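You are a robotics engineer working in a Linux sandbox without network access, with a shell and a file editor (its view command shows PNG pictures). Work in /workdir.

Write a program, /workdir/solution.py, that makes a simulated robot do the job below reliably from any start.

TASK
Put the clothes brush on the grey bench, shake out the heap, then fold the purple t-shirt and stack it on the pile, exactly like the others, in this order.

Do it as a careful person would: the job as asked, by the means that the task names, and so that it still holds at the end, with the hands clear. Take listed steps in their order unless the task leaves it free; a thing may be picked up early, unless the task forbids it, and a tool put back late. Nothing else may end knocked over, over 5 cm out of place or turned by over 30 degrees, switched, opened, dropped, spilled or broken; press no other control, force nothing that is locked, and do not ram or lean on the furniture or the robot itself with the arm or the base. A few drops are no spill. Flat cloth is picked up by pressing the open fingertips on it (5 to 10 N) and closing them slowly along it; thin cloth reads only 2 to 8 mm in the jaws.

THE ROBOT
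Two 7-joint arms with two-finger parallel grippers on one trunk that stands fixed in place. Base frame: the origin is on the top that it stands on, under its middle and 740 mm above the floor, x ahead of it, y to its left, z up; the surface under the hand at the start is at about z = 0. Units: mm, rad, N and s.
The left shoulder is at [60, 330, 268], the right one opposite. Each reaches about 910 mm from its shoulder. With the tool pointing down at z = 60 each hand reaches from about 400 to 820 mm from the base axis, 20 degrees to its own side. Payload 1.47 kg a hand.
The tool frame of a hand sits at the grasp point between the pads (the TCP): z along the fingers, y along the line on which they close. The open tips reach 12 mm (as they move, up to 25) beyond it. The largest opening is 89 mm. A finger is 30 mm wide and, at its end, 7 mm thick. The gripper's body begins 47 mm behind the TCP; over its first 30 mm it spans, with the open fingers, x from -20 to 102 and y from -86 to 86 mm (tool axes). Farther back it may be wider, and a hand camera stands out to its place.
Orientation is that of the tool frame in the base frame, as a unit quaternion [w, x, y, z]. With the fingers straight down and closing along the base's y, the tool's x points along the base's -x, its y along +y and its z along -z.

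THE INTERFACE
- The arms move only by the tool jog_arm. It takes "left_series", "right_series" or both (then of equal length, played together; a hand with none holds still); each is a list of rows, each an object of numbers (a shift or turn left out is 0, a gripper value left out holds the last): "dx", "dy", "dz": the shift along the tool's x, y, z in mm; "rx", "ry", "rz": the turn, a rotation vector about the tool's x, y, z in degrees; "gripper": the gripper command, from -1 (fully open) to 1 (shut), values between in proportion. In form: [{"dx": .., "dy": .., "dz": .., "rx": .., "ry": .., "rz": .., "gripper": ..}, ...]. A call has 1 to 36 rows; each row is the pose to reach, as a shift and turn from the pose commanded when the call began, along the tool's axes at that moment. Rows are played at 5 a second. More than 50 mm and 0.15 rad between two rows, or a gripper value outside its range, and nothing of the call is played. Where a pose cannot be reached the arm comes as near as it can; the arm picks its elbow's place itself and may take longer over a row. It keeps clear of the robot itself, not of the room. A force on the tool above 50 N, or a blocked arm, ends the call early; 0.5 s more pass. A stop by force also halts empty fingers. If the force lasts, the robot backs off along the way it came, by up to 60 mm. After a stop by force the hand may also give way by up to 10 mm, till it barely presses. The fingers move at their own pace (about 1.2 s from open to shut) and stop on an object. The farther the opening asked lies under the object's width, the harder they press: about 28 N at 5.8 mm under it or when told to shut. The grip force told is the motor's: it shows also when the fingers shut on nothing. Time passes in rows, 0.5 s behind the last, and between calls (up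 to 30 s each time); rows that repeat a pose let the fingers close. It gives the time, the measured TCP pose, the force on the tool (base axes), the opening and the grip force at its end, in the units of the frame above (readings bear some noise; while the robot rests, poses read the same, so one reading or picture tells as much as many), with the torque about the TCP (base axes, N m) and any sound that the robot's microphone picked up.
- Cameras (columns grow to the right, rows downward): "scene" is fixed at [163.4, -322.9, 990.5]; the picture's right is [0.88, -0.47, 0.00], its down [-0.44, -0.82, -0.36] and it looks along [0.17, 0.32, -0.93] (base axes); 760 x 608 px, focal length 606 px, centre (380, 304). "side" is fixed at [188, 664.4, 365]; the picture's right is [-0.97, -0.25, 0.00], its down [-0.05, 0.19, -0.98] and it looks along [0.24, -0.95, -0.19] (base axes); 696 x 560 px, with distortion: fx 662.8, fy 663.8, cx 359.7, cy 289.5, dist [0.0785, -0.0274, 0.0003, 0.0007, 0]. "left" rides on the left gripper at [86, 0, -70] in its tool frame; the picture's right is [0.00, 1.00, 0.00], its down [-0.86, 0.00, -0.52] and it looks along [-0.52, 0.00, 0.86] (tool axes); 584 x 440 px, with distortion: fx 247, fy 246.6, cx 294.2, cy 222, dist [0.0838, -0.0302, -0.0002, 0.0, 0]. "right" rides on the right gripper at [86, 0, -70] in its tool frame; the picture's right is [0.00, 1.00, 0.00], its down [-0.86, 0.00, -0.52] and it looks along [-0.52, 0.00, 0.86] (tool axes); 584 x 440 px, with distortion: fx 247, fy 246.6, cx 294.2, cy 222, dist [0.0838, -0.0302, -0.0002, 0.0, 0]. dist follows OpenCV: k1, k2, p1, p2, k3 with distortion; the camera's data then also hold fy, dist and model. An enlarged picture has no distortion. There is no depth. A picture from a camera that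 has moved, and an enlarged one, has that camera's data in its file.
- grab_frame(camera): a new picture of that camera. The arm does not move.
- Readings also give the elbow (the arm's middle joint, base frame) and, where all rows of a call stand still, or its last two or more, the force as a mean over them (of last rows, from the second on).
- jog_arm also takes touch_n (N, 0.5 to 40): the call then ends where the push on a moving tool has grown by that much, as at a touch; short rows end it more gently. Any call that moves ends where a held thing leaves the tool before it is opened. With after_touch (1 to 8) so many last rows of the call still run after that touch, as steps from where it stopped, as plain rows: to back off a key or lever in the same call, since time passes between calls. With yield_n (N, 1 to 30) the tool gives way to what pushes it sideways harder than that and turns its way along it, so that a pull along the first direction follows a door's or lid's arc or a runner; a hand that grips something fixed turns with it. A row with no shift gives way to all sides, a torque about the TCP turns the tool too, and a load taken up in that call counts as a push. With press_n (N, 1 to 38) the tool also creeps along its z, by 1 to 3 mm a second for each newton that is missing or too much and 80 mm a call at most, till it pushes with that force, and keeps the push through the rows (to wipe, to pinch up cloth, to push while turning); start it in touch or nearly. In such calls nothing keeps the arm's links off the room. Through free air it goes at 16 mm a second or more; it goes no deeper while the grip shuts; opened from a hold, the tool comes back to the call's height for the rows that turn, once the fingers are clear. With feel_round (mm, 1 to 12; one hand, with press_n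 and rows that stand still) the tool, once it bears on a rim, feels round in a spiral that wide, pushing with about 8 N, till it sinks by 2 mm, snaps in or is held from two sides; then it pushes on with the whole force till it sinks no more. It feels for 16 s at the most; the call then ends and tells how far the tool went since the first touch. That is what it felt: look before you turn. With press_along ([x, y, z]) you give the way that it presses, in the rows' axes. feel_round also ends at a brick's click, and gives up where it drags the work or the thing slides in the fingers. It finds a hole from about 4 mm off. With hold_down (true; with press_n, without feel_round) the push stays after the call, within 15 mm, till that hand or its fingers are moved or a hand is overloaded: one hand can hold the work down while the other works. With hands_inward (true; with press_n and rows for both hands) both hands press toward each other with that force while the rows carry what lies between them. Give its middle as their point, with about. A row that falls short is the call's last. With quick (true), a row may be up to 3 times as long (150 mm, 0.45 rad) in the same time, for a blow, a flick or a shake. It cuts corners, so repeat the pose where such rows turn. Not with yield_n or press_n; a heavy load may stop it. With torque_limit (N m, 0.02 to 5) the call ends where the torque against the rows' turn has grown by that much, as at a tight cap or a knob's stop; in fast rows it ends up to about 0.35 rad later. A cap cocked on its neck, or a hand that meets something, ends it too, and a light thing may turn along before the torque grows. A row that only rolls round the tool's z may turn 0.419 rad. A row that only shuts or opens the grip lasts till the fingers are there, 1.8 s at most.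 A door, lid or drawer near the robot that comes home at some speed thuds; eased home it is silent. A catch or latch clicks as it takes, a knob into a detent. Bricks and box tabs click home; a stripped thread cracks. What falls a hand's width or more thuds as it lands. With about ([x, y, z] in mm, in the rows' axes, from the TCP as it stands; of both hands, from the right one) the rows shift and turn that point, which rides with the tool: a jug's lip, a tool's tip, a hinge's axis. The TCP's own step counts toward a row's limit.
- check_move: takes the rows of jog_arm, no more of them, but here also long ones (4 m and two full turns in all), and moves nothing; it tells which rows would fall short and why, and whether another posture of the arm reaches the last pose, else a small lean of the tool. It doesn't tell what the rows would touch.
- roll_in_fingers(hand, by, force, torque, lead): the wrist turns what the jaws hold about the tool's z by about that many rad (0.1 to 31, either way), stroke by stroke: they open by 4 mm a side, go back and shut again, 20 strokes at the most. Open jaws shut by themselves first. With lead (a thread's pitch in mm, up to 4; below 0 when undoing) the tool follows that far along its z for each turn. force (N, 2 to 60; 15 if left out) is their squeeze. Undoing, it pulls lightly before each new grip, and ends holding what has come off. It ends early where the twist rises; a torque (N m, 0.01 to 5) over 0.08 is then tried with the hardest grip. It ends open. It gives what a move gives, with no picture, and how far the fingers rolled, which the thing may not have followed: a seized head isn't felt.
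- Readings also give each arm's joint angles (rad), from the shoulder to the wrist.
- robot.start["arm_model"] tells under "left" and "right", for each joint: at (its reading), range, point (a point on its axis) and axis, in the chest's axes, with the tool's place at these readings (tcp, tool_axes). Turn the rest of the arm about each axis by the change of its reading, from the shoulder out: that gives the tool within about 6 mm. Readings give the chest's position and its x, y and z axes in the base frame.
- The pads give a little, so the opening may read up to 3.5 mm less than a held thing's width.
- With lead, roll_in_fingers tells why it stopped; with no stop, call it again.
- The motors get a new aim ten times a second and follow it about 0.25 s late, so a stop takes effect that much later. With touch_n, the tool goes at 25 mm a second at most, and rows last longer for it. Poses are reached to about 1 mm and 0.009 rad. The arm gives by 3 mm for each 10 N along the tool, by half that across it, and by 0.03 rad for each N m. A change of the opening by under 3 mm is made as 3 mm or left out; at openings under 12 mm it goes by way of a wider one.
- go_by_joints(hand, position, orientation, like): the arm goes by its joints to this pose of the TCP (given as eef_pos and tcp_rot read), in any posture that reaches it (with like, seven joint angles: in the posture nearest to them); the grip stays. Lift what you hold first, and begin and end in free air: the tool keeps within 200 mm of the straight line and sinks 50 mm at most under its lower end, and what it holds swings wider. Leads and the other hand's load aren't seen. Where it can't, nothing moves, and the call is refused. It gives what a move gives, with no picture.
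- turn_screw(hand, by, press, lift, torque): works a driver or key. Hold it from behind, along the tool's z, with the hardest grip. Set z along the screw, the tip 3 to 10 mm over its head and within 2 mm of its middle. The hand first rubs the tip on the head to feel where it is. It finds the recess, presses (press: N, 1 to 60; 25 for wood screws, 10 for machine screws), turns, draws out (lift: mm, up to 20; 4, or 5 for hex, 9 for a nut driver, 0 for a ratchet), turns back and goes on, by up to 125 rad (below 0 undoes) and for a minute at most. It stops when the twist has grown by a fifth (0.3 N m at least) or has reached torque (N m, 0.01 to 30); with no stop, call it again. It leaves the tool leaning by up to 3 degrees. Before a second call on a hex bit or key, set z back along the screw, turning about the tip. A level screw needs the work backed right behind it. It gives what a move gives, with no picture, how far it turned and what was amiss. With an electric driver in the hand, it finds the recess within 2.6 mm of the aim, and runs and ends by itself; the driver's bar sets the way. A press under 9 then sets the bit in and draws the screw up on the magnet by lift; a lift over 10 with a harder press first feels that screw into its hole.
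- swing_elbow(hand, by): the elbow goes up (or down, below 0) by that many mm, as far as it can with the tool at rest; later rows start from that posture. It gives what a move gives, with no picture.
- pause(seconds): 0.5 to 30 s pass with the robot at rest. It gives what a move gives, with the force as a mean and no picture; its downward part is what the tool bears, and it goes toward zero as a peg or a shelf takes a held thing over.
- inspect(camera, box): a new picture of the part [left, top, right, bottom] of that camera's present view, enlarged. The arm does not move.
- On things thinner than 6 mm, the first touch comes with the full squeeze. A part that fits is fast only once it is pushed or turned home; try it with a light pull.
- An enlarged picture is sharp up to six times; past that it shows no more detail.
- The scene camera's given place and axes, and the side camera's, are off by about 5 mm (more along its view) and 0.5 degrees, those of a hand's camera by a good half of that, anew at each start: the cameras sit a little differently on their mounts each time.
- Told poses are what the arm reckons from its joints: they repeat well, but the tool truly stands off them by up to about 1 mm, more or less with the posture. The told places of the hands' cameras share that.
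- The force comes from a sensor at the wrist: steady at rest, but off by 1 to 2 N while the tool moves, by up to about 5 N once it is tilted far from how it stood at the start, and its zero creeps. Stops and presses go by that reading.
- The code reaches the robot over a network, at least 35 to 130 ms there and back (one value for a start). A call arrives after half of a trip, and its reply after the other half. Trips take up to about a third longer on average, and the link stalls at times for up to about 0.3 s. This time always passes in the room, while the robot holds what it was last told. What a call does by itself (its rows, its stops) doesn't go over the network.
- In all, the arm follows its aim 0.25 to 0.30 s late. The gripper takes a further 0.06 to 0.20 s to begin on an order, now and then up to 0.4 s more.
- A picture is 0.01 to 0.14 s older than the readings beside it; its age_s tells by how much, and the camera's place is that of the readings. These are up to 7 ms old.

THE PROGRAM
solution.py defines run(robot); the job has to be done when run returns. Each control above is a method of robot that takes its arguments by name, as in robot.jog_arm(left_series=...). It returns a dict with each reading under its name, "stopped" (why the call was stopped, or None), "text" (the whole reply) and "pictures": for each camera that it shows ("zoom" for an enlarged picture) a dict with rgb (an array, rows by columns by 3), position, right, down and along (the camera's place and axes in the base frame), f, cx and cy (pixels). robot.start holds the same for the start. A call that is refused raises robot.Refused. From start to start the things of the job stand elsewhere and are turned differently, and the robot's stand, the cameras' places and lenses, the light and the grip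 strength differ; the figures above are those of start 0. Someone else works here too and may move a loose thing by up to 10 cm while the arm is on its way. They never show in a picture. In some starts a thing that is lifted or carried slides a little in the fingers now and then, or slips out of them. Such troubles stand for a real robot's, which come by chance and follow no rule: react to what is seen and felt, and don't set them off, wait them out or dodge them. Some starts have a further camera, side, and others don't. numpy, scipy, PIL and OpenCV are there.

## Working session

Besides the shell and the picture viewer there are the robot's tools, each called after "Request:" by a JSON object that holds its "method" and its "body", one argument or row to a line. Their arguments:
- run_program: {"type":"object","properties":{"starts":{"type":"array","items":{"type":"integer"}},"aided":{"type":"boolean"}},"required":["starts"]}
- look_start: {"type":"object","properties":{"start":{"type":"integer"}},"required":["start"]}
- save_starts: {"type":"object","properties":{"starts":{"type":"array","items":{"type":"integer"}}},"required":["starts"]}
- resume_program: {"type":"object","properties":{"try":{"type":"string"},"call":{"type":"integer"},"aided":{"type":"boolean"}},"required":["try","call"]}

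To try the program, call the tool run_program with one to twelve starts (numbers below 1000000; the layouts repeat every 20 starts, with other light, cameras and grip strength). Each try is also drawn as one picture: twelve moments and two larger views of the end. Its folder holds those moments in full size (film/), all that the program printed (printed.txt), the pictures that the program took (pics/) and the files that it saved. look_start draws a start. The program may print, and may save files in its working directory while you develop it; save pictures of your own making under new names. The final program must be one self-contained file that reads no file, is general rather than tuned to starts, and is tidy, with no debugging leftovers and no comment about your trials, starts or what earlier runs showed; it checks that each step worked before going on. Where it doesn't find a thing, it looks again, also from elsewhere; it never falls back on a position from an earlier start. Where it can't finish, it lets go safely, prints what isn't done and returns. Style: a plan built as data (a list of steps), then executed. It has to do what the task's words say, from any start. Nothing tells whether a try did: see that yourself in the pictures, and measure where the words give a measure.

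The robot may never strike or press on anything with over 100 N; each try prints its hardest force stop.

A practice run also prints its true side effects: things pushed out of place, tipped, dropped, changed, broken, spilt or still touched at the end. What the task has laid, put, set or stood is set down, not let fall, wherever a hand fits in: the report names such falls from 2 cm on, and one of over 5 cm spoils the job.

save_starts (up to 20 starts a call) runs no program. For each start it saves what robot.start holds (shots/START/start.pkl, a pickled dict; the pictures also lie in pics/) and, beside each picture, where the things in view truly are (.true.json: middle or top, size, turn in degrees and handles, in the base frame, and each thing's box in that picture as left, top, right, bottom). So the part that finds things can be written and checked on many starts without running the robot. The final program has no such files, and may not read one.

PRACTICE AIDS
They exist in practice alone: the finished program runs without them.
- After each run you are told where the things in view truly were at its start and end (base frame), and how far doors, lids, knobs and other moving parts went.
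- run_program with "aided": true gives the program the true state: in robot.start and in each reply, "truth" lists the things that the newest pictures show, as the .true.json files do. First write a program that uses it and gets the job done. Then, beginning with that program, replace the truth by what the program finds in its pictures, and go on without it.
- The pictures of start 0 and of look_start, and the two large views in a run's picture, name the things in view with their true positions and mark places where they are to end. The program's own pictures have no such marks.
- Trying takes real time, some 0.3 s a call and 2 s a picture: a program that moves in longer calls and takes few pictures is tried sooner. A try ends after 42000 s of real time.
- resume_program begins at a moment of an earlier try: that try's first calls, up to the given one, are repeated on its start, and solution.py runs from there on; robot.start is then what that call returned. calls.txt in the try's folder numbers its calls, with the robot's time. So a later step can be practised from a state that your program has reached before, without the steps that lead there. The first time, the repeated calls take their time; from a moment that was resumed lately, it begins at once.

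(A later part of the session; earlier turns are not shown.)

```bash
cd /workdir && sed -n 330,640p dev/p4.py; cat dev/dbg.py
```

```text
                                 {"place": end, "z": low, "heading": outward("left", end), "speed": 55}]})
        return start, end

    def pinch_tail(self, start, end):
        """Take the end of the trailed shirt with the right hand, if it hung at full length."""
        view = View(self.look({"right": start + 0.3 * (end - start)}, z=280, heading=0), 6.0, self.room)
        if area(opened(view.mask("shirt"), 20)) < 15000:
            return False
        tip, inward, _ = Shirt(view).tip(direction(bearing(start - end)))
        place = tip + 26 * direction(inward)
        strain, heading = self.easiest("right", place, inward)
        if length(place - end) < 0.6 * length(start - end) or strain == math.inf:
            return False
        self.pinch({"right": (place, heading)}, top=8)
        return True

    def shake_out(self):
        """The lowest point of a hanging shirt is a corner, so end with a corner in each hand."""
        corner, self.corner = self.corner, None
        if corner:
            self.pinch({self.work_with("left"): corner})
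        by_corner = bool(corner) or self.pinch_edge(range(-180, 180, 15))
        for _ in range(4):
            start, end = self.shake_and_trail(*((840, 300) if by_corner else (740, 160)))
            if by_corner and self.pinch_tail(start, end):
                self.stretch(540)
                return self.lay_away(470)
            self.arms.move({"left": [{"place": end + [110, 20], "z": 40}, {"opening": 60}, {}, {"z": 200}]}, speed=70)
            self.pinch_edge(bearing(start - end) + np.array([-15, 0, 15]))
            by_corner = True
        raise Trouble("the shirt does not hang loose")

    def stretch(self, width, shakes=2):
        """Lift the shirt, draw the hands apart till it pulls, and shake it."""
        self.arms.carry([{"z": 100}, {"place": [HANG_X + 40, self.hem_y + 320], "z": 580, "angle": 90, "width": width}, {}], speed=80)
        if not self.arms.carry([{"width": 820}], speed=5, touch_n=3):
            raise Trouble("the shirt does not come taut")
        width = self.arms.bar()[5] - 6
        up, down = {"z": 580}, {"z": 490}
        self.arms.carry([{"width": width - 10}, *[down, down, up, up] * shakes, {"width": width}], speed=FAST)

    def lay_away(self, depth):
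        """Lay the stretched shirt down so that the hands end at the wall."""
        y, width = sum(self.lane) / 2, self.arms.bar()[5]
        start, end = np.array([HANG_X, y]), np.array([self.room.back - 68, y])
        slope_from = np.clip(depth - 15, end[0] - start[0], 520)
        self.lay(start, end, slope_from, 14, min(width, self.lane[1] - self.lane[0] - 50))
        self.note_hold(end, width, -1, slope_from - (end[0] - start[0]))

    def lay_toward(self):
        """Lay the stretched shirt down so that the hands end near the robot; what hung on the far side ends on top."""
        y, width = self.hem_y + 312, self.arms.bar()[5]
        start, end = np.array([self.room.back - 75, y]), np.array([self.nearest_x([y + width / 2, y - width / 2]), y])
        self.arms.carry([{"place": [min(start[0], 420), y], "z": 530}, {"place": start + [27, 0], "z": 515}, {}])
        self.lay(start, end, length(end - start) - 10, 14)
        self.note_hold(end - [PLEAT, 0], width, 1)

    # ------------------------------------------------------------ spreading

    def see_fit(self):
        self.fit = Fit.best(self.see_shirt(), self.hold)
        self.face_up |= self.fit.face_up()

    def best_pair(self):
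        """Of the landmarks in sight, the two that bring the shirt nearest to lying spread with its hem to the right."""
        ranks = {("shoulder", True): 0, ("sleeve", False): 2, ("shoulder", False): 2.5, ("sleeve", True): 3}
        spots, options = self.fit.spots() if self.fit.score > 150 else {}, []
        pinches = {key: self.easiest("right" if key[0] == "hem" else "left", *spots[key][:2]) for key in spots}
        upper = [key for key in spots if key[0] != "hem" and pinches[key][0] < math.inf]
        for left, right in itertools.product(upper, spots.keys() & {("hem", 1), ("hem", -1)}):
            span = spots[left][0] - spots[right][0]
            if length(span) > 230 and span[1] > -40 and pinches[right][0] < math.inf:
                ends = np.array([np.multiply(LANDMARKS[name][0], [1, side]) for name, side in (left, right)])
                cost = ranks[left[0], left[1] == right[1]] + 2.5 * (length(ends - self.fit.held).max() < 110)
                cost += sum(spots[key][2] + pinches[key][0] / 80 for key in (left, right))
                options.append((cost, ends, {hand: (spots[key][0], pinches[key][1]) for key, hand in zip((left, right), HANDS)}))
        if options:
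            return min(options, key=lambda option: option[0])[1:]
        if upper:
            key = min(upper, key=lambda key: (key[0] == "sleeve") + spots[key][2] + pinches[key][0] / 80)
            self.corner = spots[key][0], pinches[key][1]
        raise Trouble("no corners of the shirt can be made out that would bring its hem to the right")

    def spread(self):
        """Take better and better pairs of corners, till the shirt lies flat along the bench."""
        for _ in range(5):
            self.see_fit()
            if self.fit.fold_ends() is not None:
                return
            ends, spots = self.best_pair()
            self.pinch(spots)
            self.stretch(length(ends[1] - ends[0]) - 80)
            if ends[0, 1] * ends[1, 1] > 0:
                self.lay_toward()
            else:
                self.lay_away(np.abs((PATTERN - ends[0]) @ direction(bearing(ends[1] - ends[0]) + 90)).max())
        raise Trouble("the shirt does not come to lie flat")

    # ------------------------------------------------------------ folding

    def pinch_line(self, ends):
        """Pinch a line along the bench: its shoulder end with the left hand, its hem end with the right."""
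        axis = bearing(ends[1] - ends[0])
        self.pinch({hand: (end, self.easiest(hand, end, axis, 45)[1]) for hand, end in zip(HANDS, ends)})

    def fold_first_side(self):
        """Lifted by its far fold line and laid toward the robot, the shirt turns over, with that side folded onto it."""
        for _ in range(4):
            ends, turns_over = self.fit.fold_ends(), self.hold.trail[0] > 0
            if ends is None:
                raise Trouble("the shirt does not lie spread")
            face_up = self.face_up != turns_over
            self.pinch_line(ends)
            self.stretch(length(ends[1] - ends[0]) - 10, shakes=0)
            self.lay_toward()
            self.face_up = face_up
            self.see_fit()
            if turns_over and not self.face_up and self.second_fold() is not None:
                return
        raise Trouble("the first side does not fold")

    def second_fold(self):
        """Where to pinch the sleeve and the hem, and where to bring them; None unless the first fold is straight and in its place."""
        ends, shirt = self.fit.fold_ends(), self.fit.shirt
        if ends is None:
            return None
        fold = shirt.edge[(shirt.normals[:, 0] < -0.8) & (shirt.edge[:, 1] < ends[0, 1]) & (shirt.edge[:, 1] > ends[1, 1])]
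        if len(fold) < 40:
            return None
        line = np.polyfit(fold[:, 1], fold[:, 0], 1)
        halves = ends[:, 0] - FOLD_ENDS[:, 1] - np.polyval(line, ends[:, 1])
        if np.abs(np.polyval(line, fold[:, 1]) - fold[:, 0]).max() > 20 or (np.abs(halves - PACKET[1] / 2) > [28, 40]).any():
            return None
        spots = {hand: self.side_grip(hand, anchor, points) for hand, anchor, points in zip(HANDS, FOLD_ENDS, (SLEEVE_GRIPS, HEM_GRIPS))}
        if not all(spots.values()):
            return None
        grips, across = np.array([place for place, _ in spots.values()]), direction(-math.degrees(math.atan(line[0])))
        beyond = (grips[:, 0] - np.polyval(line, grips[:, 1])) * across[0] - np.clip(2 * halves[0], PACKET[1] - 12, PACKET[1])
        return spots, beyond, across

    def side_grip(self, hand, anchor, points):
        """The place and heading of an early one of some points on the pattern's far side that lies well on the cloth."""
        side, options = [1, self.fit.free_side()], [(math.inf, 0, None)]
        for rank, place in enumerate(self.fit.locate(anchor * side, spread=170, share=0).place(points * side), 1):
            strain, heading = self.easiest(hand, place, 90)
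            if value_at(self.fit.shirt.depth, place) > 18:
                options.append((strain + 10 * rank, rank, (place, heading)))
        return min(options)[2]

    def fold_second_side(self):
        spots, beyond, across = self.second_fold()
        self.pinch(spots)
        paths = {}
        for (hand, (grip, _)), radius in zip(spots.items(), beyond):
            way = 2 * radius - PLEAT - 8
            paths[hand] = [{"place": grip - share * way * across, "z": 16 + rise * (0.6 * radius - 5)}
                           for share, rise in ((0.03, 0.2), (0.25, 0.8), (0.55, 1.0), (0.85, 0.6), (1.0, 0.05))]
            paths[hand] += [{}, {"opening": 36}, {}, {"z": 130}]
        self.arms.move(paths, speed=35)
        self.seen = self.see_shirt(z=8)
        self.strip = self.seen.folded(90)
        self.check_shape(self.seen, self.strip, (660, PACKET[1]), (45, 24), 18)

    def check_shape(self, shirt, box, size, tolerance, stray):
        if (np.abs(np.subtract(box.size, size)) > tolerance).any():
            raise Trouble(f"the folded shirt measures {box.size[0]:.0f} by {box.size[1]:.0f} mm")
        if np.abs(box.local(shirt.edge)[:, 1]).max() > box.size[1] / 2 + stray:
            raise Trouble("a part of the shirt sticks out")

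    def end_spots(self, box, end, bite):
        """Where the inner fingers go at the two corners of an end; the left hand takes the far one."""
        edge = box.local(self.seen.edge) * [end, 1]
        sides = edge[np.abs(edge[:, 0] - box.size[0] / 2 + 78) < 34, 1]
        spots = {}
        for hand, across in zip(HANDS, (sides.min() + SCOOP["inset"], sides.max() - SCOOP["inset"])):
            along = edge[np.abs(edge[:, 1] - across) < 10, 0].max()
            spots[hand] = box.at(end * (along - bite), across)
        return spots

    def see_collar(self, angle):
        """The middle of the strip at its collar's points, seen by the hands that hold up its hem; or None."""
        view, hands = View([self.picture(hand) for hand in HANDS], 6.0, self.room), self.arms.bar()[:2]
        local = turned(MAP[opened(view.mask("shirt"), 15)] - hands, -angle)
        local = local[(local[:, 0] > 60) & (np.abs(local[:, 1]) < 220)]
        if len(local) < 1500:
            return None
        tip = np.percentile(local[:, 0], 99.7)
        sides = np.percentile(local[np.abs(local[:, 0] - tip + 70) < 20, 1], [2, 98])
        beyond = hands + turned([[tip + 12, sides.mean() + across] for across in (-70, 70)], angle)
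        return hands + turned([tip, sides.mean()], angle) if value_at(view.seen, beyond).any() else None

    def fold_hem_over(self):
        """The strip is drawn along till both hands will reach its collar; then its hem goes over in a low arc."""
        self.find_pile(self.pile.middle)
        strip, z = self.strip, SCOOP["arc"]
        self.scoop(strip, -1, SCOOP["hem_bite"], SCOOP["hem_thick"], SCOOP["hem_slant"])
        start, collar = self.arms.bar()[:2], strip.at(strip.size[0] / 2)
        pull = max(collar[1] - COLLAR_Y, 50)
        turn = np.array([max(start[0], 325 + 0.1 * pull), start[1] + 50 - pull])
        angle = bearing(collar - turn)
        collar, along = collar - pull * direction(angle), direction(angle)
        self.arms.carry([{"z": 40, "speed": SLOW}, {"place": (3 * start + turn) / 4, "z": 85, "slant": 0},
                         {"place": turn, "z": z, "angle": angle - 90}])
        for before in (260, 200, 150):
            self.arms.carry([{"place": collar - before * along}, {}])
            if (seen := self.see_collar(angle)) is not None:
                break
        else:
            raise Trouble("the collar is not in sight")
        end = seen - (SCOOP["short"] + SCOOP["hem_bite"]) * along
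        self.arms.carry([{"place": end - 90 * along, "z": z - 25, "slant": -10}, {"place": end - 30 * along, "z": 70},
                         *self.smoothing_release(end, 30, angle)])
        self.packet = Box(seen - PACKET[0] / 2 * along, PACKET, angle)
        self.see_packet("left", self.packet.at(70))

    def see_packet(self, hand, above):
        heights = 12 + PILE_HEIGHT * np.clip(1.2 - self.pile.distance(MAP) / 80, 0, 1)
        self.seen = Shirt(View(self.look({self.work_with(hand): above}, z=370), heights, self.room))
        self.packet = self.seen.folded(self.packet.angle)
        self.check_shape(self.seen, self.packet, PACKET, (30, 24), 15)

    def stack(self):
        """Hung by its open end and laid down away from the robot, the packet turns face up."""
        packet, pile = self.packet, self.pile
        self.scoop(packet, 1, SCOOP["bite"], SCOOP["thick"], SCOOP["slant"])
        bar = self.arms.bar()
        hang = packet.local(bar[:2])[0] + packet.size[0] / 2
        ahead, z = direction(pile.angle), PILE_HEIGHT + hang
        end = pile.at(hang - packet.size[0] / 2)
        start = end - (hang - 14 + SCOOP["early"]) * ahead
        turn = pile.angle + 180 - packet.angle
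        lifted = bar[:2] - 0.8 * hang * direction(packet.angle)
        self.arms.carry([{"z": 45, "speed": SLOW}, {"place": lifted, "z": min(z + 10, 340), "slant": 0},
                         {"place": [min(lifted[0], self.room.back - 400), lifted[1]], "angle": bar[4] + turn},
                         {"z": z + 25, "slant": 40}, {"place": [max(start[0], 240), start[1]]},
                         {"place": start, "z": z + 15, "speed": 35}, {}, {}])
        self.arms.carry([{"z": z - 22, "speed": SLOW}, {"place": end - 35 * ahead, "z": PILE_HEIGHT + 48, "slant": SCOOP["end_slant"]},
                         *self.smoothing_release(end, PILE_HEIGHT + 26, pile.angle)])
        self.packet = pile
        self.see_packet("right", pile.middle)
        if np.abs(pile.local(self.packet.corners()) - pile.local(pile.corners())).max() > 22:
            raise Trouble("the shirt does not lie square on the pile")
        if area(self.seen.print) < 450:
            raise Trouble("the shirt does not lie face up")

    # ------------------------------------------------------------ ending

    def let_go(self):
        """Put down whatever is held, and open the hands above it."""
        hands = [hand for hand in HANDS if self.arms.opening[hand] < 25]
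        self.arms.holding.clear()
        if not hands:
            return
        stages = [([{"z": min(130, *(self.arms.pose(hand)[2] for hand in hands))}], {"speed": STEADY}),
                  ([{"z": 20}], {"speed": 5, "touch_n": 4}), ([{"opening": 60}, {}, {"z": 220}], {"speed": STEADY})]
        for path, options in stages:
            with contextlib.suppress(Trouble, self.robot.Refused):
                self.arms.move(dict.fromkeys(hands, path), **options)

    def clear_hands(self):
        self.rest(*HANDS)


@dataclass
class Step:
    name: str
    action: callable
    tries: int = 3
    back_to: str = None         # where to go on after a failure; by default this step is repeated


PLAN = [
    Step("look over the bench", Job.survey),
    Step("put the brush on the bench", Job.put_brush_on_bench, tries=5),
    Step("make room", Job.park_tray, tries=4),
    Step("shake out the heap", Job.shake_out, tries=5),
    Step("spread the shirt", Job.spread, tries=6, back_to="shake out the heap"),
    Step("fold the first side", Job.fold_first_side, tries=4, back_to="spread the shirt"),
    Step("fold the second side", Job.fold_second_side, back_to="shake out the heap"),
    Step("fold the hem over", Job.fold_hem_over, back_to="shake out the heap"),
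    Step("stack the shirt on the pile", Job.stack, back_to="shake out the heap"),
    Step("put the tray back", Job.return_tray),
    Step("clear the hands", Job.clear_hands),
]


def run(robot):
    job = Job(robot)
    names = [step.name for step in PLAN]
    failures = dict.fromkeys(names, 0)
    index = 0
    while index < len(PLAN):
        step = PLAN[index]
        try:
            step.action(job)
            print(f"done: {step.name}")
            index += 1
        except (Trouble, robot.Refused) as trouble:
            print(f"could not {step.name}: {trouble}")
            failures[step.name] += 1
            if job.room:
                job.let_go()
            if failures[step.name] >= step.tries:
                print("not done: " + ", ".join(names[index:]))
                return
            index = names.index(step.back_to or step.name)


import time as _time, functools as _ft, traceback as _tb, builtins as _bi
DBG = dict(mock=None, limit=None, job=None, n=0, hours=2.4)
_run = run
class _Limit(BaseException): pass
def _fmt(v):
    if isinstance(v, np.ndarray): return str(v.round(1).tolist())
    if isinstance(v, (float, np.floating)): return f'{v:.1f}'
    if isinstance(v, dict): return '{' + ', '.join(f'{k}: {_fmt(x)}' for k, x in v.items()) + '}'
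    if isinstance(v, (list, tuple)): return '(' + ', '.join(map(_fmt, v)) + ')'
    if isinstance(v, Box): return f'Box{_fmt((v.middle, v.size, v.angle))}'
    if isinstance(v, (str, int, bool, type(None), np.integer, np.bool_)): return str(v)
    return type(v).__name__
PLAN[8].tries = 1
def log(*a): _bi.print(f"{DBG['job'].arms.now['clock']:6.1f}", *map(_fmt, a), file=DBG['log'], flush=True)
def _after(cls, name, fn):
    old = getattr(cls, name)
    @_ft.wraps(old)
    def new(self, *a, **k):
        r = old(self, *a, **k)
        try: fn(self, r, *a, **k)
        except Exception: log('dbg error', _tb.format_exc())
        return r
    setattr(cls, name, new)
def _image(shirt):
    v = shirt.view
    im = np.clip(np.exp(np.dstack([v.light + v.tint[..., 1], v.light, v.light + v.tint[..., 0]])) * 190 * v.seen[..., None], 0, 255).astype('u1')
    for c in to_cells(shirt.edge): im[c[1], c[0]] = (0, 255, 255)
    return im
def _save(im, tag):
    r = DBG['job'].room; a, b = to_cells([r.near + 60, r.left - 1120]), to_cells([r.back + 20, r.left + 40]); a = np.maximum(a, 0)
    im = np.ascontiguousarray(im[a[1]:b[1], a[0]:b[0]][::-1, ::-1]); DBG['n'] += 1
    cv2.putText(im, f"{DBG['n']} {DBG['job'].arms.now['clock']:.0f}s {tag}", (3, 14), 0, .45, (0, 255, 0)); cv2.imwrite(f"d{DBG['n']:02d}.png", im)
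def _shirt(self, r, *a, **k):
    DBG['shirt'] = self; _save(_image(self), f'area {area(self.mask) / 1000:.0f} hid {self.hidden:.0f}')
def _fit(self, r, *a, **k):
    f = self.fit; im = _image(f.shirt)
    for part, c in ((f.main, (0, 255, 0)), (f.flap, (255, 200, 0))):
        for p in to_cells(part.place(SEAM)[f.flat(part) > 0]): im[p[1], p[0]] = c
    cv2.polylines(im, [to_cells(f.hold.ends)], False, (0, 0, 255))
    for p in to_cells(f.shirt.printed()): im[p[1], p[0]] = (255, 255, 255)
    spots = f.spots()
    for s in spots.values(): cv2.circle(im, to_cells(s[0]).tolist(), 4, (0, 128, 255))
    DBG['n'] -= 1; _save(im, f'fit {f.score:.0f} up {f.face_up()} hid {f.shirt.hidden:.0f}')
    log('FIT', DBG['n'], f.score, 'held', f.held, 'up', f.face_up(), 'ends', f.fold_ends(), list(spots))
    if m := DBG['mock']:
        log('   true held', DBG.get('held'))
def _send(self, r, rows, options):
    n = self.now; DBG['calls'] = DBG.get('calls', 0) + 1
    log('  jog', len(rows), options, n['stopped'] or '', *[f"| {h[0]} {self.pose(h)[:5].round().astype(int).tolist()} gap {self.gap(h)} g{n[h + '_grip_force']} F{n[h + '_force']} e{np.round(n[h + '_elbow']).astype(int).tolist()}" for h in rows[0]])
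    if 'short' in n['text'] or ('press_n' not in options and not n['stopped'] and any(length(self.tcp(h)[0] - rows[-1][h][0]) > 5 for h in rows[-1])):
        log('   TEXT', [self.tcp(h)[0] - rows[-1][h][0] for h in rows[-1]], {k: v for k, v in n.items() if not k.startswith(('left_', 'right_', 'chest', 'pict', 'text', 'truth'))}, n['text'][:520].replace('\n', ' / '), *[n[h + '_joint angles'].__repr__() for h in HANDS])
    if (m := DBG['mock']) and all(m.att.values()): DBG['held'] = np.array([m.c.U[m.att[h][0]].mean(0)[::-1] for h in HANDS])
    if DBG['limit'](): raise _Limit
_after(Shirt, '__init__', _shirt); _after(Job, 'see_fit', _fit); _after(Arms, 'send', _send)
def _trace(name):
    old = getattr(Job, name)
    @_ft.wraps(old)
    def new(self, *a, **k):
        log('>', name, a, k or '')
        r = old(self, *a, **k)
        if r is not None: log('<', name, r)
        return r
    setattr(Job, name, new)
for _n in 'find grasp free_place pinch scoop lay shake_and_trail stretch lay_toward lay_away best_pair second_fold check_shape note_hold carry_tray see_collar end_spots'.split():
    if hasattr(Job, _n): _trace(_n)
def _step(step):
    old = step.action
    def new(job):
        DBG['job'] = job; DBG['step'] = step.name; log('=====', step.name, f"real {(_time.time() - DBG['t0']) / 60:.0f} min")
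        if DBG['mock']: DBG['mock'].tag = step.name
        if step.name == DBG.get('until'): raise _Limit
        try: return old(job)
        except Exception as e: log('!!!!!', step.name, repr(e)); raise
    step.action = new
for _s in PLAN: _step(_s)
def _shot(job, tag):
    if DBG['mock']: return
    DBG['s'] = DBG.get('s', 0) + 1; ims = []
    for cam in ('scene', 'side'):
        if cam in job.robot.start['pictures']: ims.append(cv2.resize(job.robot.grab_frame(camera=cam)['pictures'][cam]['rgb'][..., ::-1], (700, 560)))
    im = np.hstack(ims); cv2.putText(im, f"s{DBG['s']} {job.arms.now['clock']:.0f}s {tag}", (3, 550), 0, .9, (0, 255, 0), 2); cv2.imwrite(f"s{DBG['s']:02d}.jpg", im); log('SHOT', DBG['s'], tag)
for _n in ('shake_and_trail', 'stretch', 'see_shirt', 'see_packet', 'scoop', 'see_collar'): _after(Job, _n, lambda self, r, *a, _n=_n, **k: _shot(self, _n))
_after(Arms, 'unwind', lambda self, r, hand, *a: log('UNWIND', hand, self.now[hand + '_joint angles']))
_carry = Arms.carry
def _carry2(self, path, **k):
    job = DBG['job']
    if DBG.get('step', '').startswith(('stack', 'fold the hem')) and path[0].get('z') in (40, 45):
        bar = self.bar(); _carry(self, [path[0], {'place': bar[:2] + 0.15 * (path[1]['place'] - bar[:2]), 'z': 95}], **k); _shot(job, 'lifted')
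        if not DBG['mock']: [job.robot.grab_frame(camera=h) for h in HANDS]
        r = _carry(self, path[1:], **k)
        if DBG['step'].startswith('stack'): _shot(job, 'hang')
        return r
    return _carry(self, path, **k)
Arms.carry = _carry2
_check = Job.check_shape
def _check2(self, shirt, box, size, tolerance, stray):
    try: _check(self, shirt, box, size, tolerance, stray)
    except Trouble as t:
        log('LENIENT', str(t)); _check(self, shirt, box, size, (90, 90) if size[0] < 500 else (70, 45), 90 if size[0] < 500 else 60)
Job.check_shape = _check2
_A, _B, _C = dict(short=35., bite=44.), dict(short=48., bite=54.), dict(short=60., bite=64.)
_VAR = {0:_A,1:_B,2:_B,3:_C,4:_B,5:_A,6:_C,7:_A,8:_C,10:_B,13:_A,18:_B,14:_C,17:_A,15:_B}
def run(robot):
    import os, re
    SCOOP.update(_VAR.get(int(re.findall(r'\d+', os.getcwd())[-1]) % 20, {}))
    DBG.update(log=open('log.txt', 'w'), n=0, t0=_time.time())
    if not DBG['mock']: DBG['limit'] = lambda: _time.time() - DBG['t0'] > DBG['hours'] * 3600 or DBG['job'].arms.now['clock'] > DBG.get('clock', 1e9)
    try: _run(robot)
    except _Limit: print('limit')
```

```bash
cd /workdir && cat sim/mock.py; cat sim/par.sh; cat dev/kin.py
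```

```text
import sys,os,time,pickle,traceback
os.environ['OMP_NUM_THREADS']='1'; os.environ['OPENBLAS_NUM_THREADS']='1'
sys.path.insert(0,'/workdir/sim'); exec(open('/workdir/dev/load.py').read()); cv2.setNumThreads(1)
from cloth import Cloth,K,f4
Rot=Rotation; unit=lambda a:np.array(a)/np.linalg.norm(a); exec(open('/workdir/dev/kin.py').read())
def heap(seed,c):
    fn=f'/workdir/sim/heap{seed}_{c}.npy'
    if not os.path.exists(fn):
        r=np.random.RandomState(seed); q=Cloth(c=c); q.X[:,1]-=300
        def go(ids,d,T):
            q.W[:]=1; q.W[ids]=0; q.V[ids,:3]=np.array(d)/T
            for _ in range(int(T*50)): q.advance(20)
        for k in range(2):
            ids=[r.randint(q.n)]; go(ids,[0,0,750],1.2); go(ids,[0,0,0],.4)
            for _ in range(4): go(ids,[*r.randn(2)*60,-170],.4)
            go([],[0,0,0],.6)
        np.save(fn,q.X)
    X=np.load(fn); X[:,:2]-=(X[:,:2].max(0)+X[:,:2].min(0))/2; return X
def col(t,l): return 150*np.exp(np.array([t[0]+.02,0,t[1]-.08])+l)
class Thing:
    def __init__(s,name,box,z,h): s.name,s.box,s.z,s.h=name,box,z,h
class Mock:
    class Refused(Exception): pass
    def __init__(s,no,seed=0,c=20,layers=99,fine=0):
        s.fine=fine; s.cc=c
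        s.rnd=np.random.RandomState(seed*100+no); T=geo.truth(no); S=geo.start(no); s.layers=layers
        cx,cy=[t for n,t in T.items() if 'bench' in n][0]['top'][:2]; s.room=Room(cx-390,cx+400,cy-690,cy+690)
        g=lambda k:[t for n,t in T.items() if k in n]
        p=g('pink')[0]; b=g('brush')[0]; t=g('tray')
        bx=lambda t,size,ref:Box(np.array(t['centre'][:2]),size,wrap(t.get('turn',t.get('turn_deg',0))+ref,0,180))
        s.pile=Thing('pile',Box(np.array(p['centre'][:2]),(372,286),wrap(p['yaw']+90,0,180)),0,44)
        s.brush=Thing('brush',Box(np.array(b['centre'][:2]),(126,42),b['yaw']),44,30)
        s.tray=Thing('tray',Box(np.array(t[0]['centre'][:2]) if t else np.array([cx+20,cy+520.]),(310,230),wrap(t[0]['yaw'],0,180) if t else 5),0,50); s.tray0=s.tray.box.middle.copy()
        s.c=Cloth(c=c); X=heap((no+seed*7)%20,23); X[:,:2]=turned(X[:,:2],s.rnd.uniform(0,360))
        lo,hi=s.pile.box.corners()[:,1].max(),s.tray.box.corners()[:,1].min()
        X[:,:2]+=[cx,(lo+hi)/2]; X[:,2]+=40; s.c.X[:]=X; s.c.wall,s.c.left=s.room.back,s.room.left
        s.p={h:np.array(S[h+'_eef_pos'],float) for h in HANDS}; s.R={h:Rotation.from_quat(np.roll(S[h+'_tcp_rot'],-1)) for h in HANDS}
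        s.g=dict.fromkeys(HANDS,89.); s.aimg=dict(s.g); s.att={h:None for h in HANDS}; s.rigid={h:None for h in HANDS}; s.stop={h:0. for h in HANDS}
        s.scooping=False; s.final=dict(s.g); s.t=0; s.awake=0; s.still=0; s.film=[]; s.film3=[]; s.F={h:np.zeros(3) for h in HANDS}; s.warned={}; s.moved=False; s.npic=0; s.tag=''
        s.err={h:(s.rnd.randn(3)*1.6,Rotation.from_rotvec(s.rnd.randn(3)*.003)) for h in HANDS}
        s.arm={h:Arm(S['arm_model'][h],np.array([0,0,268.])) for h in HANDS}; s.q={h:np.array(S[h+'_joint angles']) for h in HANDS}; s.swings=0
        s.obstacles(); s.idle(1); s.awake=0; s.still=99; s.start=s.read()
    def obstacles(s):
        o=[]
        for t in (s.pile,s.tray):
            if t.z<50: o+=[[*t.box.middle,0,math.sin(math.radians(t.box.angle))],[t.box.size[0]/2-10,t.box.size[1]/2-10,t.z+t.h,10]]
        for h in HANDS: o+=[[*SHOULDER[h][:2],0,0],[0,0,330,65]]
        o+=[[0,0,0,0],[0,0,900,35]]
        s.c.OB=np.array(o,'f4')
    def tip(s,h): return s.p[h]+s.R[h].apply([0,0,TIP])
    def read(s,stopped=None):
        d=dict(clock=s.t,stopped=stopped,text='',pictures={})
        for h in HANDS:
            w=s.p[h]-s.R[h].apply([76,0,247])-SHOULDER[h]; l=length(w); up=np.array([0,0,1.])-w*w[2]/l/l
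            d.update({h+'_eef_pos':s.p[h].tolist(),h+'_tcp_rot':np.roll(s.R[h].as_quat(),1).tolist(),h+'_finger_gap':round(s.g[h],1),h+'_force':s.F[h].round(1).tolist(),h+'_grip_force':28.*(s.g[h]>s.aimg[h]+.5),
                      h+'_joint angles':s.q[h].round(2).tolist(),h+'_elbow':s.arm[h].fk(s.q[h])[2][3]})
        return d
    def warn(s,k,v):
        k=k.replace(' left',' L').replace(' right',' R')+'@'+s.tag[:9]
        if v<s.warned.get(k,(-1,))[0]: s.warned[k]=(round(float(v)),round(s.t))
    def joints(s):
        L={}
        for h in HANDS:
            s.q[h],err=s.arm[h].ik(s.p[h],s.R[h].as_matrix(),s.q[h]); s.warn('ik '+h,6-err*300); _,_,P,A=s.arm[h].fk(s.q[h])
            knee=P[4]+A[4]*((P[3]-P[4])@A[4]); ch=[P[1],P[3],knee,P[4],P[6],s.p[h]-s.R[h].apply([0,0,130])]; L[h]=l=np.vstack([np.linspace(a,b,8) for a,b in zip(ch,ch[1:])])
            s.warn('ARM-rightwall '+h,l[:,1].min()-85-s.room.right); s.warn('ARM-pole '+h,length(l[:,:2]).min()-55-40); s.warn('ARM-shelf '+h,np.maximum(s.room.back-300-l[:,0],715-l[:,2]).min()-52)
            s.warn('ARM-tray '+h,np.hypot(np.maximum(s.tray.box.distance(l[8:,:2]),0),np.maximum(l[8:,2]-s.tray.z-50,0)).min()-60 if s.rigid[h] is not s.tray else 0)
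            s.warn('ARM-low '+h,l[:26,2].min()-230); s.warn('ARM-near '+h,length(P[4]-SHOULDER[h])-180)
            s.warn('ARM-limit '+h,np.degrees(np.minimum(s.q[h]-s.arm[h].range[:,0],s.arm[h].range[:,1]-s.q[h]).min())-6)
            s.warn('ARM-off '+h,200-abs((P[3]-SHOULDER[h])@unit(np.cross([0,0,1],P[4]-SHOULDER[h]))))
            o=[x for x in HANDS if x!=h][0]; s.warn('ARM-foot '+h,np.hypot(length(l[:,:2]-SHOULDER[o][:2]),np.maximum(l[:,2]-300,0)).min()-125)
        s.warn('ARM-arms',length(L['left'][:,None]-L['right'][None]).min()-125)
    def swing_elbow(s,hand,by):
        h=hand; s.swings+=1; R=s.R[h].as_matrix()
        off=lambda q:(lambda P:abs((P[3]-SHOULDER[h])@unit(np.cross([0,0,1],P[4]-SHOULDER[h]))))(s.arm[h].fk(q)[2])
        for _ in range(60):
            c,C,P,A=s.arm[h].fk(s.q[h]); n=np.linalg.svd(np.vstack([np.cross(A,c-P).T/300,A.T]))[2][-1]
            k=np.argmin([off(s.q[h]+k*.05*n) for k in (-1,0,1)])-1
            if not k or off(s.q[h])<70: break
            s.q[h]=s.q[h]+k*.05*n; s.joints()
        s.idle(1); return s.read()
    def check(s):
        B={}; s.joints()
        for h in HANDS:
            w=s.p[h]-s.R[h].apply([0,0,247]); out=direction(outward(h,s.tip(h))); f=s.R[h].apply([0,0,1]); w=w-76*np.array([*(out*-f[2]),f[:2]@out])
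            s.warn('reach '+h,649-length(w-SHOULDER[h]))
            b=B[h]=s.tip(h)+s.R[h].apply(HULL[:,:3]); r=HULL[:,3]
            s.warn('wall '+h,min((s.room.back-b[:,0]-r).min(),(b[:,1]-s.room.right-r).min()))
            s.warn('shelf '+h,(np.maximum(s.room.back-300-b[:,0],715-b[:,2])-r).min())
            s.warn('floor '+h,(b[1:,2]-r[1:]).min())
            for o in HANDS: s.warn('base '+h,(np.hypot(length(b[:,:2]-SHOULDER[o][:2]),np.maximum(b[:,2]-330,0))-r-65).min())
            s.warn('pole '+h,(length(b[:,:2])-r-35).min())
            s.warn('roll '+h,170-abs(wrap(bearing(s.R[h].apply([1,0,0])) -bearing(out))) if f[2]<-.8 else 0)
            for t in (s.tray,s.pile):
                if s.rigid[h] is not t and 'tray' not in s.tag and 'room' not in s.tag and 'stack' not in s.tag: s.warn(t.name+' '+h,(np.hypot(np.maximum(t.box.distance(b[:,:2]),0),np.maximum(b[:,2]-t.z-t.h,0))-r*[.2,1,1,1,1,1]).min())
        T=s.tray.box
        for o in HANDS: s.warn('tray-base',T.distance(SHOULDER[o][:2])-65)
        s.warn('tray-wall',min(s.room.back-T.corners()[:,0].max(),T.corners()[:,1].min()-s.room.right)); s.warn('tray-pole',T.distance(np.zeros(2))-45)
        s.warn('hands',(length(B['left'][:,None]-B['right'][None])-HULL[:,3]-HULL[:,3:]).min()-15)
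    def cloth(s,dt=.02):
        c=s.c; c.W[:]=1; held=False
        for h in HANDS:
            if s.att[h]:
                ids,loc,side,g0=s.att[h]; q=loc.copy(); k=min(1,s.g[h]/g0); q[:,1]=side*(s.g[h]/2-1)+(loc[:,1]-side*g0/2)*k; 
                c.W[ids]=0; c.V[ids,:3]=(s.tip(h)+s.R[h].apply(q)-c.X[ids,:3])/dt; held|=np.abs(c.V[ids]).max()>1
        if held: s.still=0
        if c.X[:,2].max()<-100: s.still=99
        if s.still<15:
            c.advance(20); s.awake+=dt; s.moved=True; s.still=s.still+1 if np.percentile(np.abs(c.V[:,:3]).max(1),99)<12 else 0
            for h in HANDS: s.F[h]=.7*s.F[h]+.3*(c.F[s.att[h][0],:3].sum(0) if s.att[h] else 0)
            m=c.X[:,2]>-5
            s.warn('cloth on tray',(np.maximum(s.tray.box.distance(c.X[:,:2]),c.X[:,2]-s.tray.z-s.tray.h)-3).min())
        s.t+=dt
    def idle(s,T):
        for _ in range(int(T*50)): s.fingers(); s.cloth()
    def top(s,h,xy=None):
        t=s.tip(h); z=44. if s.pile.box.distance(t[:2])<0 else 0.; q=s.R[h].inv().apply(s.c.X[:,:3]-t)
        m=(np.abs(q[:,0])<22)&(np.abs(np.abs(q[:,1])-s.g[h]/2)<12)
        return z,m,q
    def fingers(s):
        for h in HANDS:
            g,a=s.g[h],s.aimg[h]
            if a<g and s.final[h]<5 and not s.att[h] and not s.rigid[h] and g>20:
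                t=s.tip(h); s.stop[h]=0
                if s.brush.box.distance(t[:2])<-8 and t[2]<s.brush.z+25: s.rigid[h]=s.brush; s.stop[h]=39
                elif abs(s.tray.box.distance(t[:2]))<18 and t[2]<s.tray.z+40: s.rigid[h]=s.tray; s.stop[h]=2.8
                else:
                    z,m,q=s.top(h); deep=25 if s.scooping else 9; m&=q[:,2]<deep
                    if m.any():
                        ids=np.nonzero(m)[0]; side=np.sign(q[ids,1])
                        if len(set(side))==1:
                            far=np.nonzero((np.abs(q[:,0])<22)&(q[:,1]*-side[0]>0)&(np.abs(q[:,1])<g/2)&(q[:,2]<deep))[0]; q[far,1]=-side[0]*g/2; ids=np.r_[ids,far]; side=np.sign(q[ids,1])
                        s.att[h]=(ids,q[ids],side,g); s.stop[h]=min(2+len(ids)*.35,12)
                if s.rigid[h]: r=s.rigid[h]; r.rel=(s.R[h].inv().apply([*(r.box.middle-t[:2]),r.z-t[2]]),r.box.angle-bearing(s.R[h].apply([0,1,0])))
            if a>g+.01 and g>s.stop[h]+3:
                if s.att[h]: s.att[h]=None; s.still=0; s.F[h]*=0
                if s.rigid[h]: r=s.rigid[h]; r.z=44. if s.pile.box.distance(r.box.middle)<0 else 0.; r.box.angle=wrap(r.box.angle,0,180); s.rigid[h]=None; s.obstacles()
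                s.stop[h]=0
            s.g[h]=max(g+np.clip(a-g,-1.5,1.5),min(s.stop[h],g))
            if r:=s.rigid[h]:
                q=s.tip(h)+s.R[h].apply(r.rel[0]); r.box.middle=q[:2]; r.z=q[2]; r.box.angle=r.rel[1]+bearing(s.R[h].apply([0,1,0]))
                if r is s.tray: s.obstacles()
    def jog_arm(s,left_series=None,right_series=None,quick=False,touch_n=None,press_n=None):
        ser={h:x for h,x in zip(HANDS,(left_series,right_series)) if x}; n={len(x) for x in ser.values()}
        if len(n)>1 or not 1<=min(n)<=36 or (quick and press_n): raise s.Refused('rows')
        n=min(n); P={};Q={};G={}; dur=np.full(n,.2)
        for h,x in ser.items():
            a=np.array([[0]*6+[1-2*s.aimg[h]/89]]+[[r[k] for k in('dx','dy','dz','rx','ry','rz','gripper')] for r in x]); r=Rotation.from_rotvec(a[:,3:6],degrees=True)
            d=length(np.diff(a[:,:3],axis=0)); w=(r[:-1].inv()*r[1:]).magnitude()
            if d.max()>50*(1+2*quick) or w.max()>.15*(1+2*quick) or np.abs(a[:,6]).max()>1: raise s.Refused(f'row too long {d.max():.0f} {w.max():.2f}')
            P[h]=s.p[h]+s.R[h].apply(a[:,:3]); Q[h]=s.R[h]*r; G[h]=(1-a[:,6])*44.5; s.final[h]=G[h][-1]; s.scooping=not press_n
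            if touch_n: dur=np.maximum(dur,d/25)
            dur=np.maximum(dur,np.where((d<.5)&(np.abs(np.diff(G[h]))>12),np.abs(np.diff(G[h]))/74+.2,0))
            if press_n:
                z,m,q=s.top(h); t=s.tip(h); z+=min(1+m.sum()*.5,max(s.c.X[m,2].max()-z,0)*.6+1) if m.any() else 0
                z=t[2]-3 if n==5 and G[h][-1]>5 else z; s.warn('press start '+h,22-(t[2]-z)); P[h][1:,2]-=min(t[2]-z,22); dur[0]=1.5
        T=np.r_[0,np.cumsum(dur)]; sl={h:Slerp(T,Q[h]) for h in ser}; F0={h:s.F[h].copy() for h in HANDS}; why=None; end=T[-1]; t=0; u=np.zeros(2); cut=1e9
        while t<end+.5:
            t+=.02; 
            for h in ser:
                ta=min(max(t-.13,0),end,cut); k=.14 if t<end+.4 else .6
                s.p[h]=s.p[h]+k*(np.array([np.interp(ta,T,x) for x in P[h].T])-s.p[h]); s.R[h]=s.R[h]*Rotation.from_rotvec(k*(s.R[h].inv()*sl[h](ta)).as_rotvec())
                s.aimg[h]=G[h][min(np.searchsorted(T,max(t-.1,1e-3)),n)]
                r=s.rigid[h]; hit=r and r.z<(44 if s.pile.box.distance(r.box.middle)<0 else 0)-.5
                hit=hit or (touch_n and s.tip(h)[2]<(44 if s.pile.box.distance(s.tip(h)[:2])<0 else 0))
                if touch_n and all(s.att.values()):
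                    a,b=(s.att[k][0] for k in HANDS); hit=hit or (length(s.c.X[a,None,:3]-s.c.X[None,b,:3])-length(s.c.U[a,None]-s.c.U[None,b])).max()>4
                if touch_n and not why and (hit or length(s.F[h]-F0[h])>touch_n): why='touch'; end=min(t,end); cut=ta
                if length(s.F[h])>15: s.warn('pull '+h,-length(s.F[h]))
            s.fingers(); s.cloth()
            if round(t*50)%10==0: s.check()
            if s.fine and round(t*50)%s.fine==0: s.snap()
        s.idle(.14); s.snap(); return s.read(why)
    def go_by_joints(s,hand,position,orientation,like):
        h=hand; R=Rotation.from_quat(np.roll(orientation,-1)); q0=s.q[h]; q1=s.arm[h].ik(np.array(position),R.as_matrix(),like)[0]; s.swings+=1; p0=s.p[h]
        for q in np.linspace(q0,q1,10):
            c,C,_,_=s.arm[h].fk(q); s.q[h]=q; s.p[h]=c; s.R[h]=Rotation.from_matrix(C)
            if s.t>7: s.check(); s.warn('stray '+h,(30 if s.att[h] or s.rigid[h] or h in DBG['job'].arms.holding else 30)-length(c-p0))
        s.p[h]=np.array(position); s.R[h]=R; s.idle(2); return s.read()
    def pause(s,seconds): s.idle(seconds); return s.read()
    def grab_frame(s,camera):
        s.idle(.3); s.npic+=1; h=camera; R=s.R[h]; ax=np.array([[0,1,0],[-.857,0,-.515],[-.515,0,.857]]); told=R.apply(ax); pos=s.p[h]+R.apply([86,0,-70])
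        A=(R*s.err[h][1]).apply(ax); E=pos+R.apply(s.err[h][0]); w,hh,f=584,440,247.
        u,v=np.meshgrid(np.arange(w,dtype='f4'),np.arange(hh,dtype='f4')); d=np.dstack([(u-294)/f,(v-222)/f,np.ones_like(u)])@A.astype('f4')
        k=np.where(d[...,2]<-.01,-E[2]/np.minimum(d[...,2],-.01),1e4); x,y=E[0]+k*d[...,0],E[1]+k*d[...,1]; r=s.room
        im=np.empty((hh,w,3),'f4'); im[:]=col((0,0),0); im[(x<r.near)|(y>r.left)]=col((.1,-.2),-.6); im[(x>r.back-3)]=col((0,0),-1); im[(x>r.back+6)|((y<r.right)&(x>r.near))]=col((.03,-.05),.25)
        Z=np.where((x>r.near)&(y<r.left),k+2,1e4).astype('f4'); O=np.zeros((hh,w,4),'f4')
        def S(X): q=(X-E)@A.T; return f4(np.c_[294+f*q[:,0]/q[:,2],222+f*q[:,1]/q[:,2],q[:,2]])
        for t,name,sz in ((s.pile,'pile',(340,276)),(s.tray,'tray',None),(s.brush,'brush',None)):
            b=Box(t.box.at(-8),sz,t.box.angle) if sz else t.box; gx,gy=np.meshgrid(np.linspace(-.5,.5,7),np.linspace(-.5,.5,7))
            X=np.c_[b.middle+turned(np.c_[gx.ravel()*b.size[0],gy.ravel()*b.size[1]],b.angle),np.full(49,t.z+t.h)]; i=np.array([a*7+c for a in range(6) for c in range(6)])
            Z0=Z.copy(); K['raster'](72,np.r_[np.c_[i,i+1,i+7],np.c_[i+1,i+8,i+7]].astype('i4').copy(),S(X),f4(X),w,hh,Z,O); im[Z<Z0]=col(COLOURS[name],-.3)
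        c=s.c; Z0=Z.copy(); K['raster'](len(c.T),c.T,S(c.X[:,:3]),f4(np.c_[c.U,np.abs(c.N[:,2])]),w,hh,Z,O); m=Z<Z0; o=O[m]
        pr=(o[:,3]>0)&((((np.abs(o[:,0])-52)/42)**2+((o[:,1]-208)/30)**2<1)|((np.abs(o[:,0])<95)&(np.abs(o[:,1]-186)<4)))
        im[m]=np.where(pr[:,None],col((.09,.33),-1.3),col(COLOURS['shirt'],-.7))*(.7+.3*o[:,2:3])
        im=np.clip(cv2.GaussianBlur(im,(0,0),.6)+s.rnd.randn(hh,w,3)*2,0,255).astype('u1')
        d=s.read(); d['pictures']={h:dict(rgb=im,position=pos,right=told[0],down=told[1],along=told[2],f=f,cx=294,cy=222)}; return d
    def draw(s,res=5.):
        r=s.room; y0=s.pile.box.middle[1]-200; c=s.c; X=c.X.copy(); N=c.N.copy()
        c.X[:,0],c.X[:,1]=-X[:,1],X[:,0]; bx=(-r.left-60,-r.left+1240,r.near-10,r.back+20); a=c.view((0,1,2),bx,res)
        px=lambda p:np.int32(np.c_[(-p[:,1]-bx[0])/res,(bx[3]-p[:,0])/res])
        for t in (s.pile,s.tray,s.brush): cv2.polylines(a,[px(t.box.corners())],True,(0,90,0))
        cv2.polylines(a,[px(np.array([[r.near,r.left],[r.back,r.left],[r.back,r.right]]))],False,(0,0,0))
        for h in HANDS:
            cv2.circle(a,px(SHOULDER[h][None])[0].tolist(),int(65/res),(90,90,90))
            if s.tip(h)[2]<250 or s.att[h]: cv2.circle(a,px(s.tip(h)[None])[0].tolist(),3,(0,0,0) if h=='left' else (0,200,255),-1)
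        if X[:,2].max()>200 and res>4:
            m=-X[:,1].mean(); b=c.view((0,2,1),(m-400,m+400,-20,900),7.); a[-b.shape[0]:,-b.shape[1]:]=b
        c.X[:]=X; cv2.putText(a,f'{s.t:.0f} {s.tag[:14]} z{s.tip("left")[2]:.0f},{s.tip("right")[2]:.0f}',(2,10),0,.35,(0,0,0)); return a
    def draw3(s):
        c=s.c; X=c.X.copy(); m=(X.max(0)+X.min(0))/2; c.X[:,0],c.X[:,1]=m[1]-X[:,1],X[:,0]-m[0]
        a=np.hstack([c.view((0,1,2),(-360,360,-270,270),3.),c.view((0,2,1),(-360,360,-10,530),3.),c.view((1,2,0),(-270,270,-10,530),3.)]); c.X[:]=X
        cv2.putText(a,f'{s.t:.1f} {s.tag[:14]} z{s.tip("left")[2]:.0f},{s.tip("right")[2]:.0f}',(2,10),0,.35,(0,0,0)); return a
    def snap(s):
        if s.moved and s.awake>0 and s.fine: s.film3.append(s.draw3())
        if s.moved and s.awake>0: s.film.append(s.draw()); s.moved=False
    def judge(s):
        q=s.pile.box.local(s.c.X[:,:2]); lo,hi=q.min(0),q.max(0); off=np.r_[lo+[186,143],hi-[186,143]]
        neck=np.argmin(length(s.c.U-[0,10])); near=length(q-q[neck])<14
        chest=np.argmin(length(s.c.U-[0,150])); K['normals'](s.c.n,len(s.c.T),s.c.X,s.c.T,s.c.N)
        ok=np.abs(off).max()<25 and np.abs(hi-lo-[372,286]).max()<25 and s.c.X[neck,2]>s.c.X[near,2].max()-3 and s.c.N[chest,2]<-.5 and q[neck,0]>100 and abs(q[neck,1])<30
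        return f'{"OK  " if ok else "FAIL"} edges {off.round().astype(int).tolist()} neck {q[neck].round().tolist()} z {s.c.X[:,2].min():.0f}..{s.c.X[:,2].max():.0f} tray {length(s.tray.box.middle-s.tray0):.0f} awake {s.awake:.0f}s t {s.t:.0f} pics {s.npic} swings {s.swings}'
def cheat(job,m,pair):
    r=m.rnd; side=r.choice([1,-1]); P={'side':[(623,211*side),(66,190*side)],'diag':[(623,211*side),(170,-332*side)],'sleeves':[(170,332),(170,-332)]}[pair]
    P=(np.array(P,float)+r.randn(2,2)*6)[::-1]; w=length(P[0]-P[1]); y=sum(job.lane)/2
    job.arms.move({h:[dict(place=[265,y+SIDE[h]*(w/2-8)],z=600,heading=r.choice([0,45*SIDE[h]]),opening=0)] for h in HANDS})
    c=m.c; U=c.U[:,::-1]; e=(P[0]-P[1])/w; a=(U-P.mean(0))@e; b=(U-P.mean(0))@turned(e,90); f=r.choice([1,-1])
    c.X[:,0]=265+f*12*np.tanh(b/12); c.X[:,1]=y+a*(w-16)/w; c.X[:,2]=600-np.maximum(np.abs(b)-6,0); c.V[:]=0
    for h,p in zip(HANDS,P):
        ids=np.nonzero(length(U-p)<20)[0]; m.att[h]=(ids,m.R[h].inv().apply(c.X[ids,:3]-m.tip(h))*[1,0,1],np.sign(r.randn(len(ids)))*0,60); m.g[h]=m.stop[h]=4; job.arms.holding.add(h)
    m.still=0; job.arms.now=m.pause(.5); job.stretch(w-60); job.lay_toward() if pair=='side' else job.lay_away(np.abs((PATTERN-P[0])@turned(e,90)).max())
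def cheat_strip(job,m,w=272,off=0):
    from lab import fold
    fn=f'/tmp/cs_{m.cc}_{w}_{off}.npy'; c=m.c
    if not os.path.exists(fn):
        q=Cloth(c=m.cc); X=q.X; X[:,2]=40; fold(X,0,w/2-12+off,1,33); fold(X,0,-w/2+20+off,-1,25); X[:,2]=X[:,2].max()+2-X[:,2]; X[:,1]*=-1
        for _ in range(110): q.advance(20)
        np.save(fn,X)
    X=np.load(fn); X[:,0]+=job.nearest_x([job.hem_y+600,job.hem_y+25])-PLEAT-X[:,0].min(); X[:,1]+=job.hem_y-X[:,1].min(); c.X[:]=X; c.V[:]=0; m.still=0; job.arms.now=m.pause(.3)
    job.seen=job.see_shirt(z=8); job.strip=job.seen.folded(90); log('STRIP',job.strip)
exec(compile(open('/workdir/dev/dbg.py').read(),'/workdir/dev/dbg.py','exec'))
if os.environ.get('EXTRA'): exec(compile(open(os.environ['EXTRA']).read(),os.environ['EXTRA'],'exec'))
if __name__=='__main__':
    import contextlib
    kw={a.split('=')[0]:eval(a.split('=')[1]) for a in sys.argv[1:] if '=' in a}; lim=kw.pop('lim',500); pair=kw.pop('pair',0); W=kw.pop('w',272); OFF=kw.pop('off',0); OUT=kw.pop('out',''); SCOOP.update({k:kw.pop(k) for k in list(kw) if k in SCOOP}); DBG['until']={0:None,1:'fold the first side',2:'fold the second side',3:'shake out the heap',4:'fold the hem over',5:'stack the shirt on the pile'}[kw.pop('until',0)]
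    for no in [int(a) for a in sys.argv[1:] if '=' not in a]:
        d=f'/tmp/mk/{no}{OUT}'; os.system(f'rm -rf {d}; mkdir -p {d}'); os.chdir(d); t0=time.time(); m=Mock(no,**kw); DBG.update(mock=m,limit=lambda:m.awake>lim)
        if pair==4:
            PLAN[3].action=lambda job:cheat_strip(job,m,W,OFF)
            for k in (4,5,6): PLAN[k].action=lambda job:None
            PLAN[7].tries=1
        elif pair:
            def once(job):
                DBG['job']=job; m.tag='cheat'; PLAN[3].action=real; cheat(job,m,['','side','diag','sleeves'][pair])
            real=PLAN[3].action; PLAN[3].action=once
        with contextlib.redirect_stdout(open('printed.txt','w')):
            try: run(m)
            except BaseException: print(traceback.format_exc())
        pickle.dump(m.film,open('film.pkl','wb')); pickle.dump(m.film3,open('film3.pkl','wb')); np.save('X.npy',m.c.X); cv2.imwrite('end.png',m.draw(2.))
        print(no,[l.split('Box')[1].split('), ')[0].split('(')[-1] for l in open('log.txt') if 'STRIP' in l or ('check_shape' in l and '(90, 90)' not in l and '(70, 45)' not in l)],m.judge(),f'{time.time()-t0:.0f}s',m.warned); print(''.join('    '+l for l in open('printed.txt') if not l.startswith('done')),end='',flush=True)
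#!/bin/bash
# par.sh "opts" starts...
cd /workdir; o=$1; shift; echo "$@" | tr ' ' '\n' | xargs -P2 -I{} sh -c "python3 sim/mock.py {} $o > /tmp/mk_{}.out 2>&1"; for s in "$@"; do cat /tmp/mk_$s.out; done
class Arm:
    def __init__(s, model, chest):
        s.at = np.array(model['at']); s.range = np.array(model['range'])
        s.pt = np.array(model['point']) + chest; s.ax = np.array([unit(a) for a in model['axis']])
        s.tcp = np.array(model['tcp']) + chest
        s.R0 = Rot.from_matrix(np.array(model['tool_axes']).T).as_matrix()
    def fk(s, q):
        R, t = np.eye(3), np.zeros(3); P = np.empty((7, 3)); A = np.empty((7, 3))
        M = Rot.from_rotvec(s.ax * (np.asarray(q) - s.at)[:, None]).as_matrix()
        for i in range(7):
            P[i] = R @ s.pt[i] + t; A[i] = R @ s.ax[i]
            R = R @ M[i]; t = P[i] - R @ s.pt[i]
        return R @ s.tcp + t, R @ s.R0, P, A
    def ik(s, p, R, q, n=30):
        q = np.array(q, float)
        for _ in range(n):
            c, C, P, A = s.fk(q)
            e = np.r_[(p - c) / 300., Rot.from_matrix(R @ C.T).as_rotvec()]
            if np.abs(e).max() < 1e-3: break
            J = np.vstack([np.cross(A, c - P).T / 300., A.T])
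            d = J.T @ np.linalg.solve(J @ J.T + 1e-3 * np.eye(6), e)
            q = np.clip(q + d * min(1, .3 / np.abs(d).max()), s.range[:, 0], s.range[:, 1])
        return q, np.abs(e).max()
def chain(arm, q):
    c, C, P, A = arm.fk(q); knee = P[4] + A[4] * ((P[3] - P[4]) @ A[4]); z = C[:, 2]; f = c - 275 * z
    return np.vstack([np.linspace(P[3] + 1.7 * (knee - P[3]) + 38 * A[3], P[4] + 19 * A[5] - 41 * A[4], 16), np.linspace(P[4] - 26 * A[5], f, 5), np.linspace(f, c - 150 * z, 5), np.linspace(P[1], P[3], 10)]), np.r_[[31] * 16, [36] * 5, [40] * 5, [60] * 10]
def apart(arms, q):
    (L, r), (R, _) = (chain(arms[h], q[h]) for h in HANDS); return (length(L[:, None] - R[None]) - r - r[:, None]).min()
def apart0(arms, q):
    L = []
    for h in HANDS:
        c, C, P, A = arms[h].fk(q[h]); knee = P[4] + A[4] * ((P[3] - P[4]) @ A[4]); ch = [P[1], P[3], knee, P[4], c - 247 * C[:, 2], c - 130 * C[:, 2]]
        L.append(np.vstack([np.linspace(a, b, 14) for a, b in zip(ch, ch[1:])]))
    return length(L[0][:, None] - L[1][None]).min()
```

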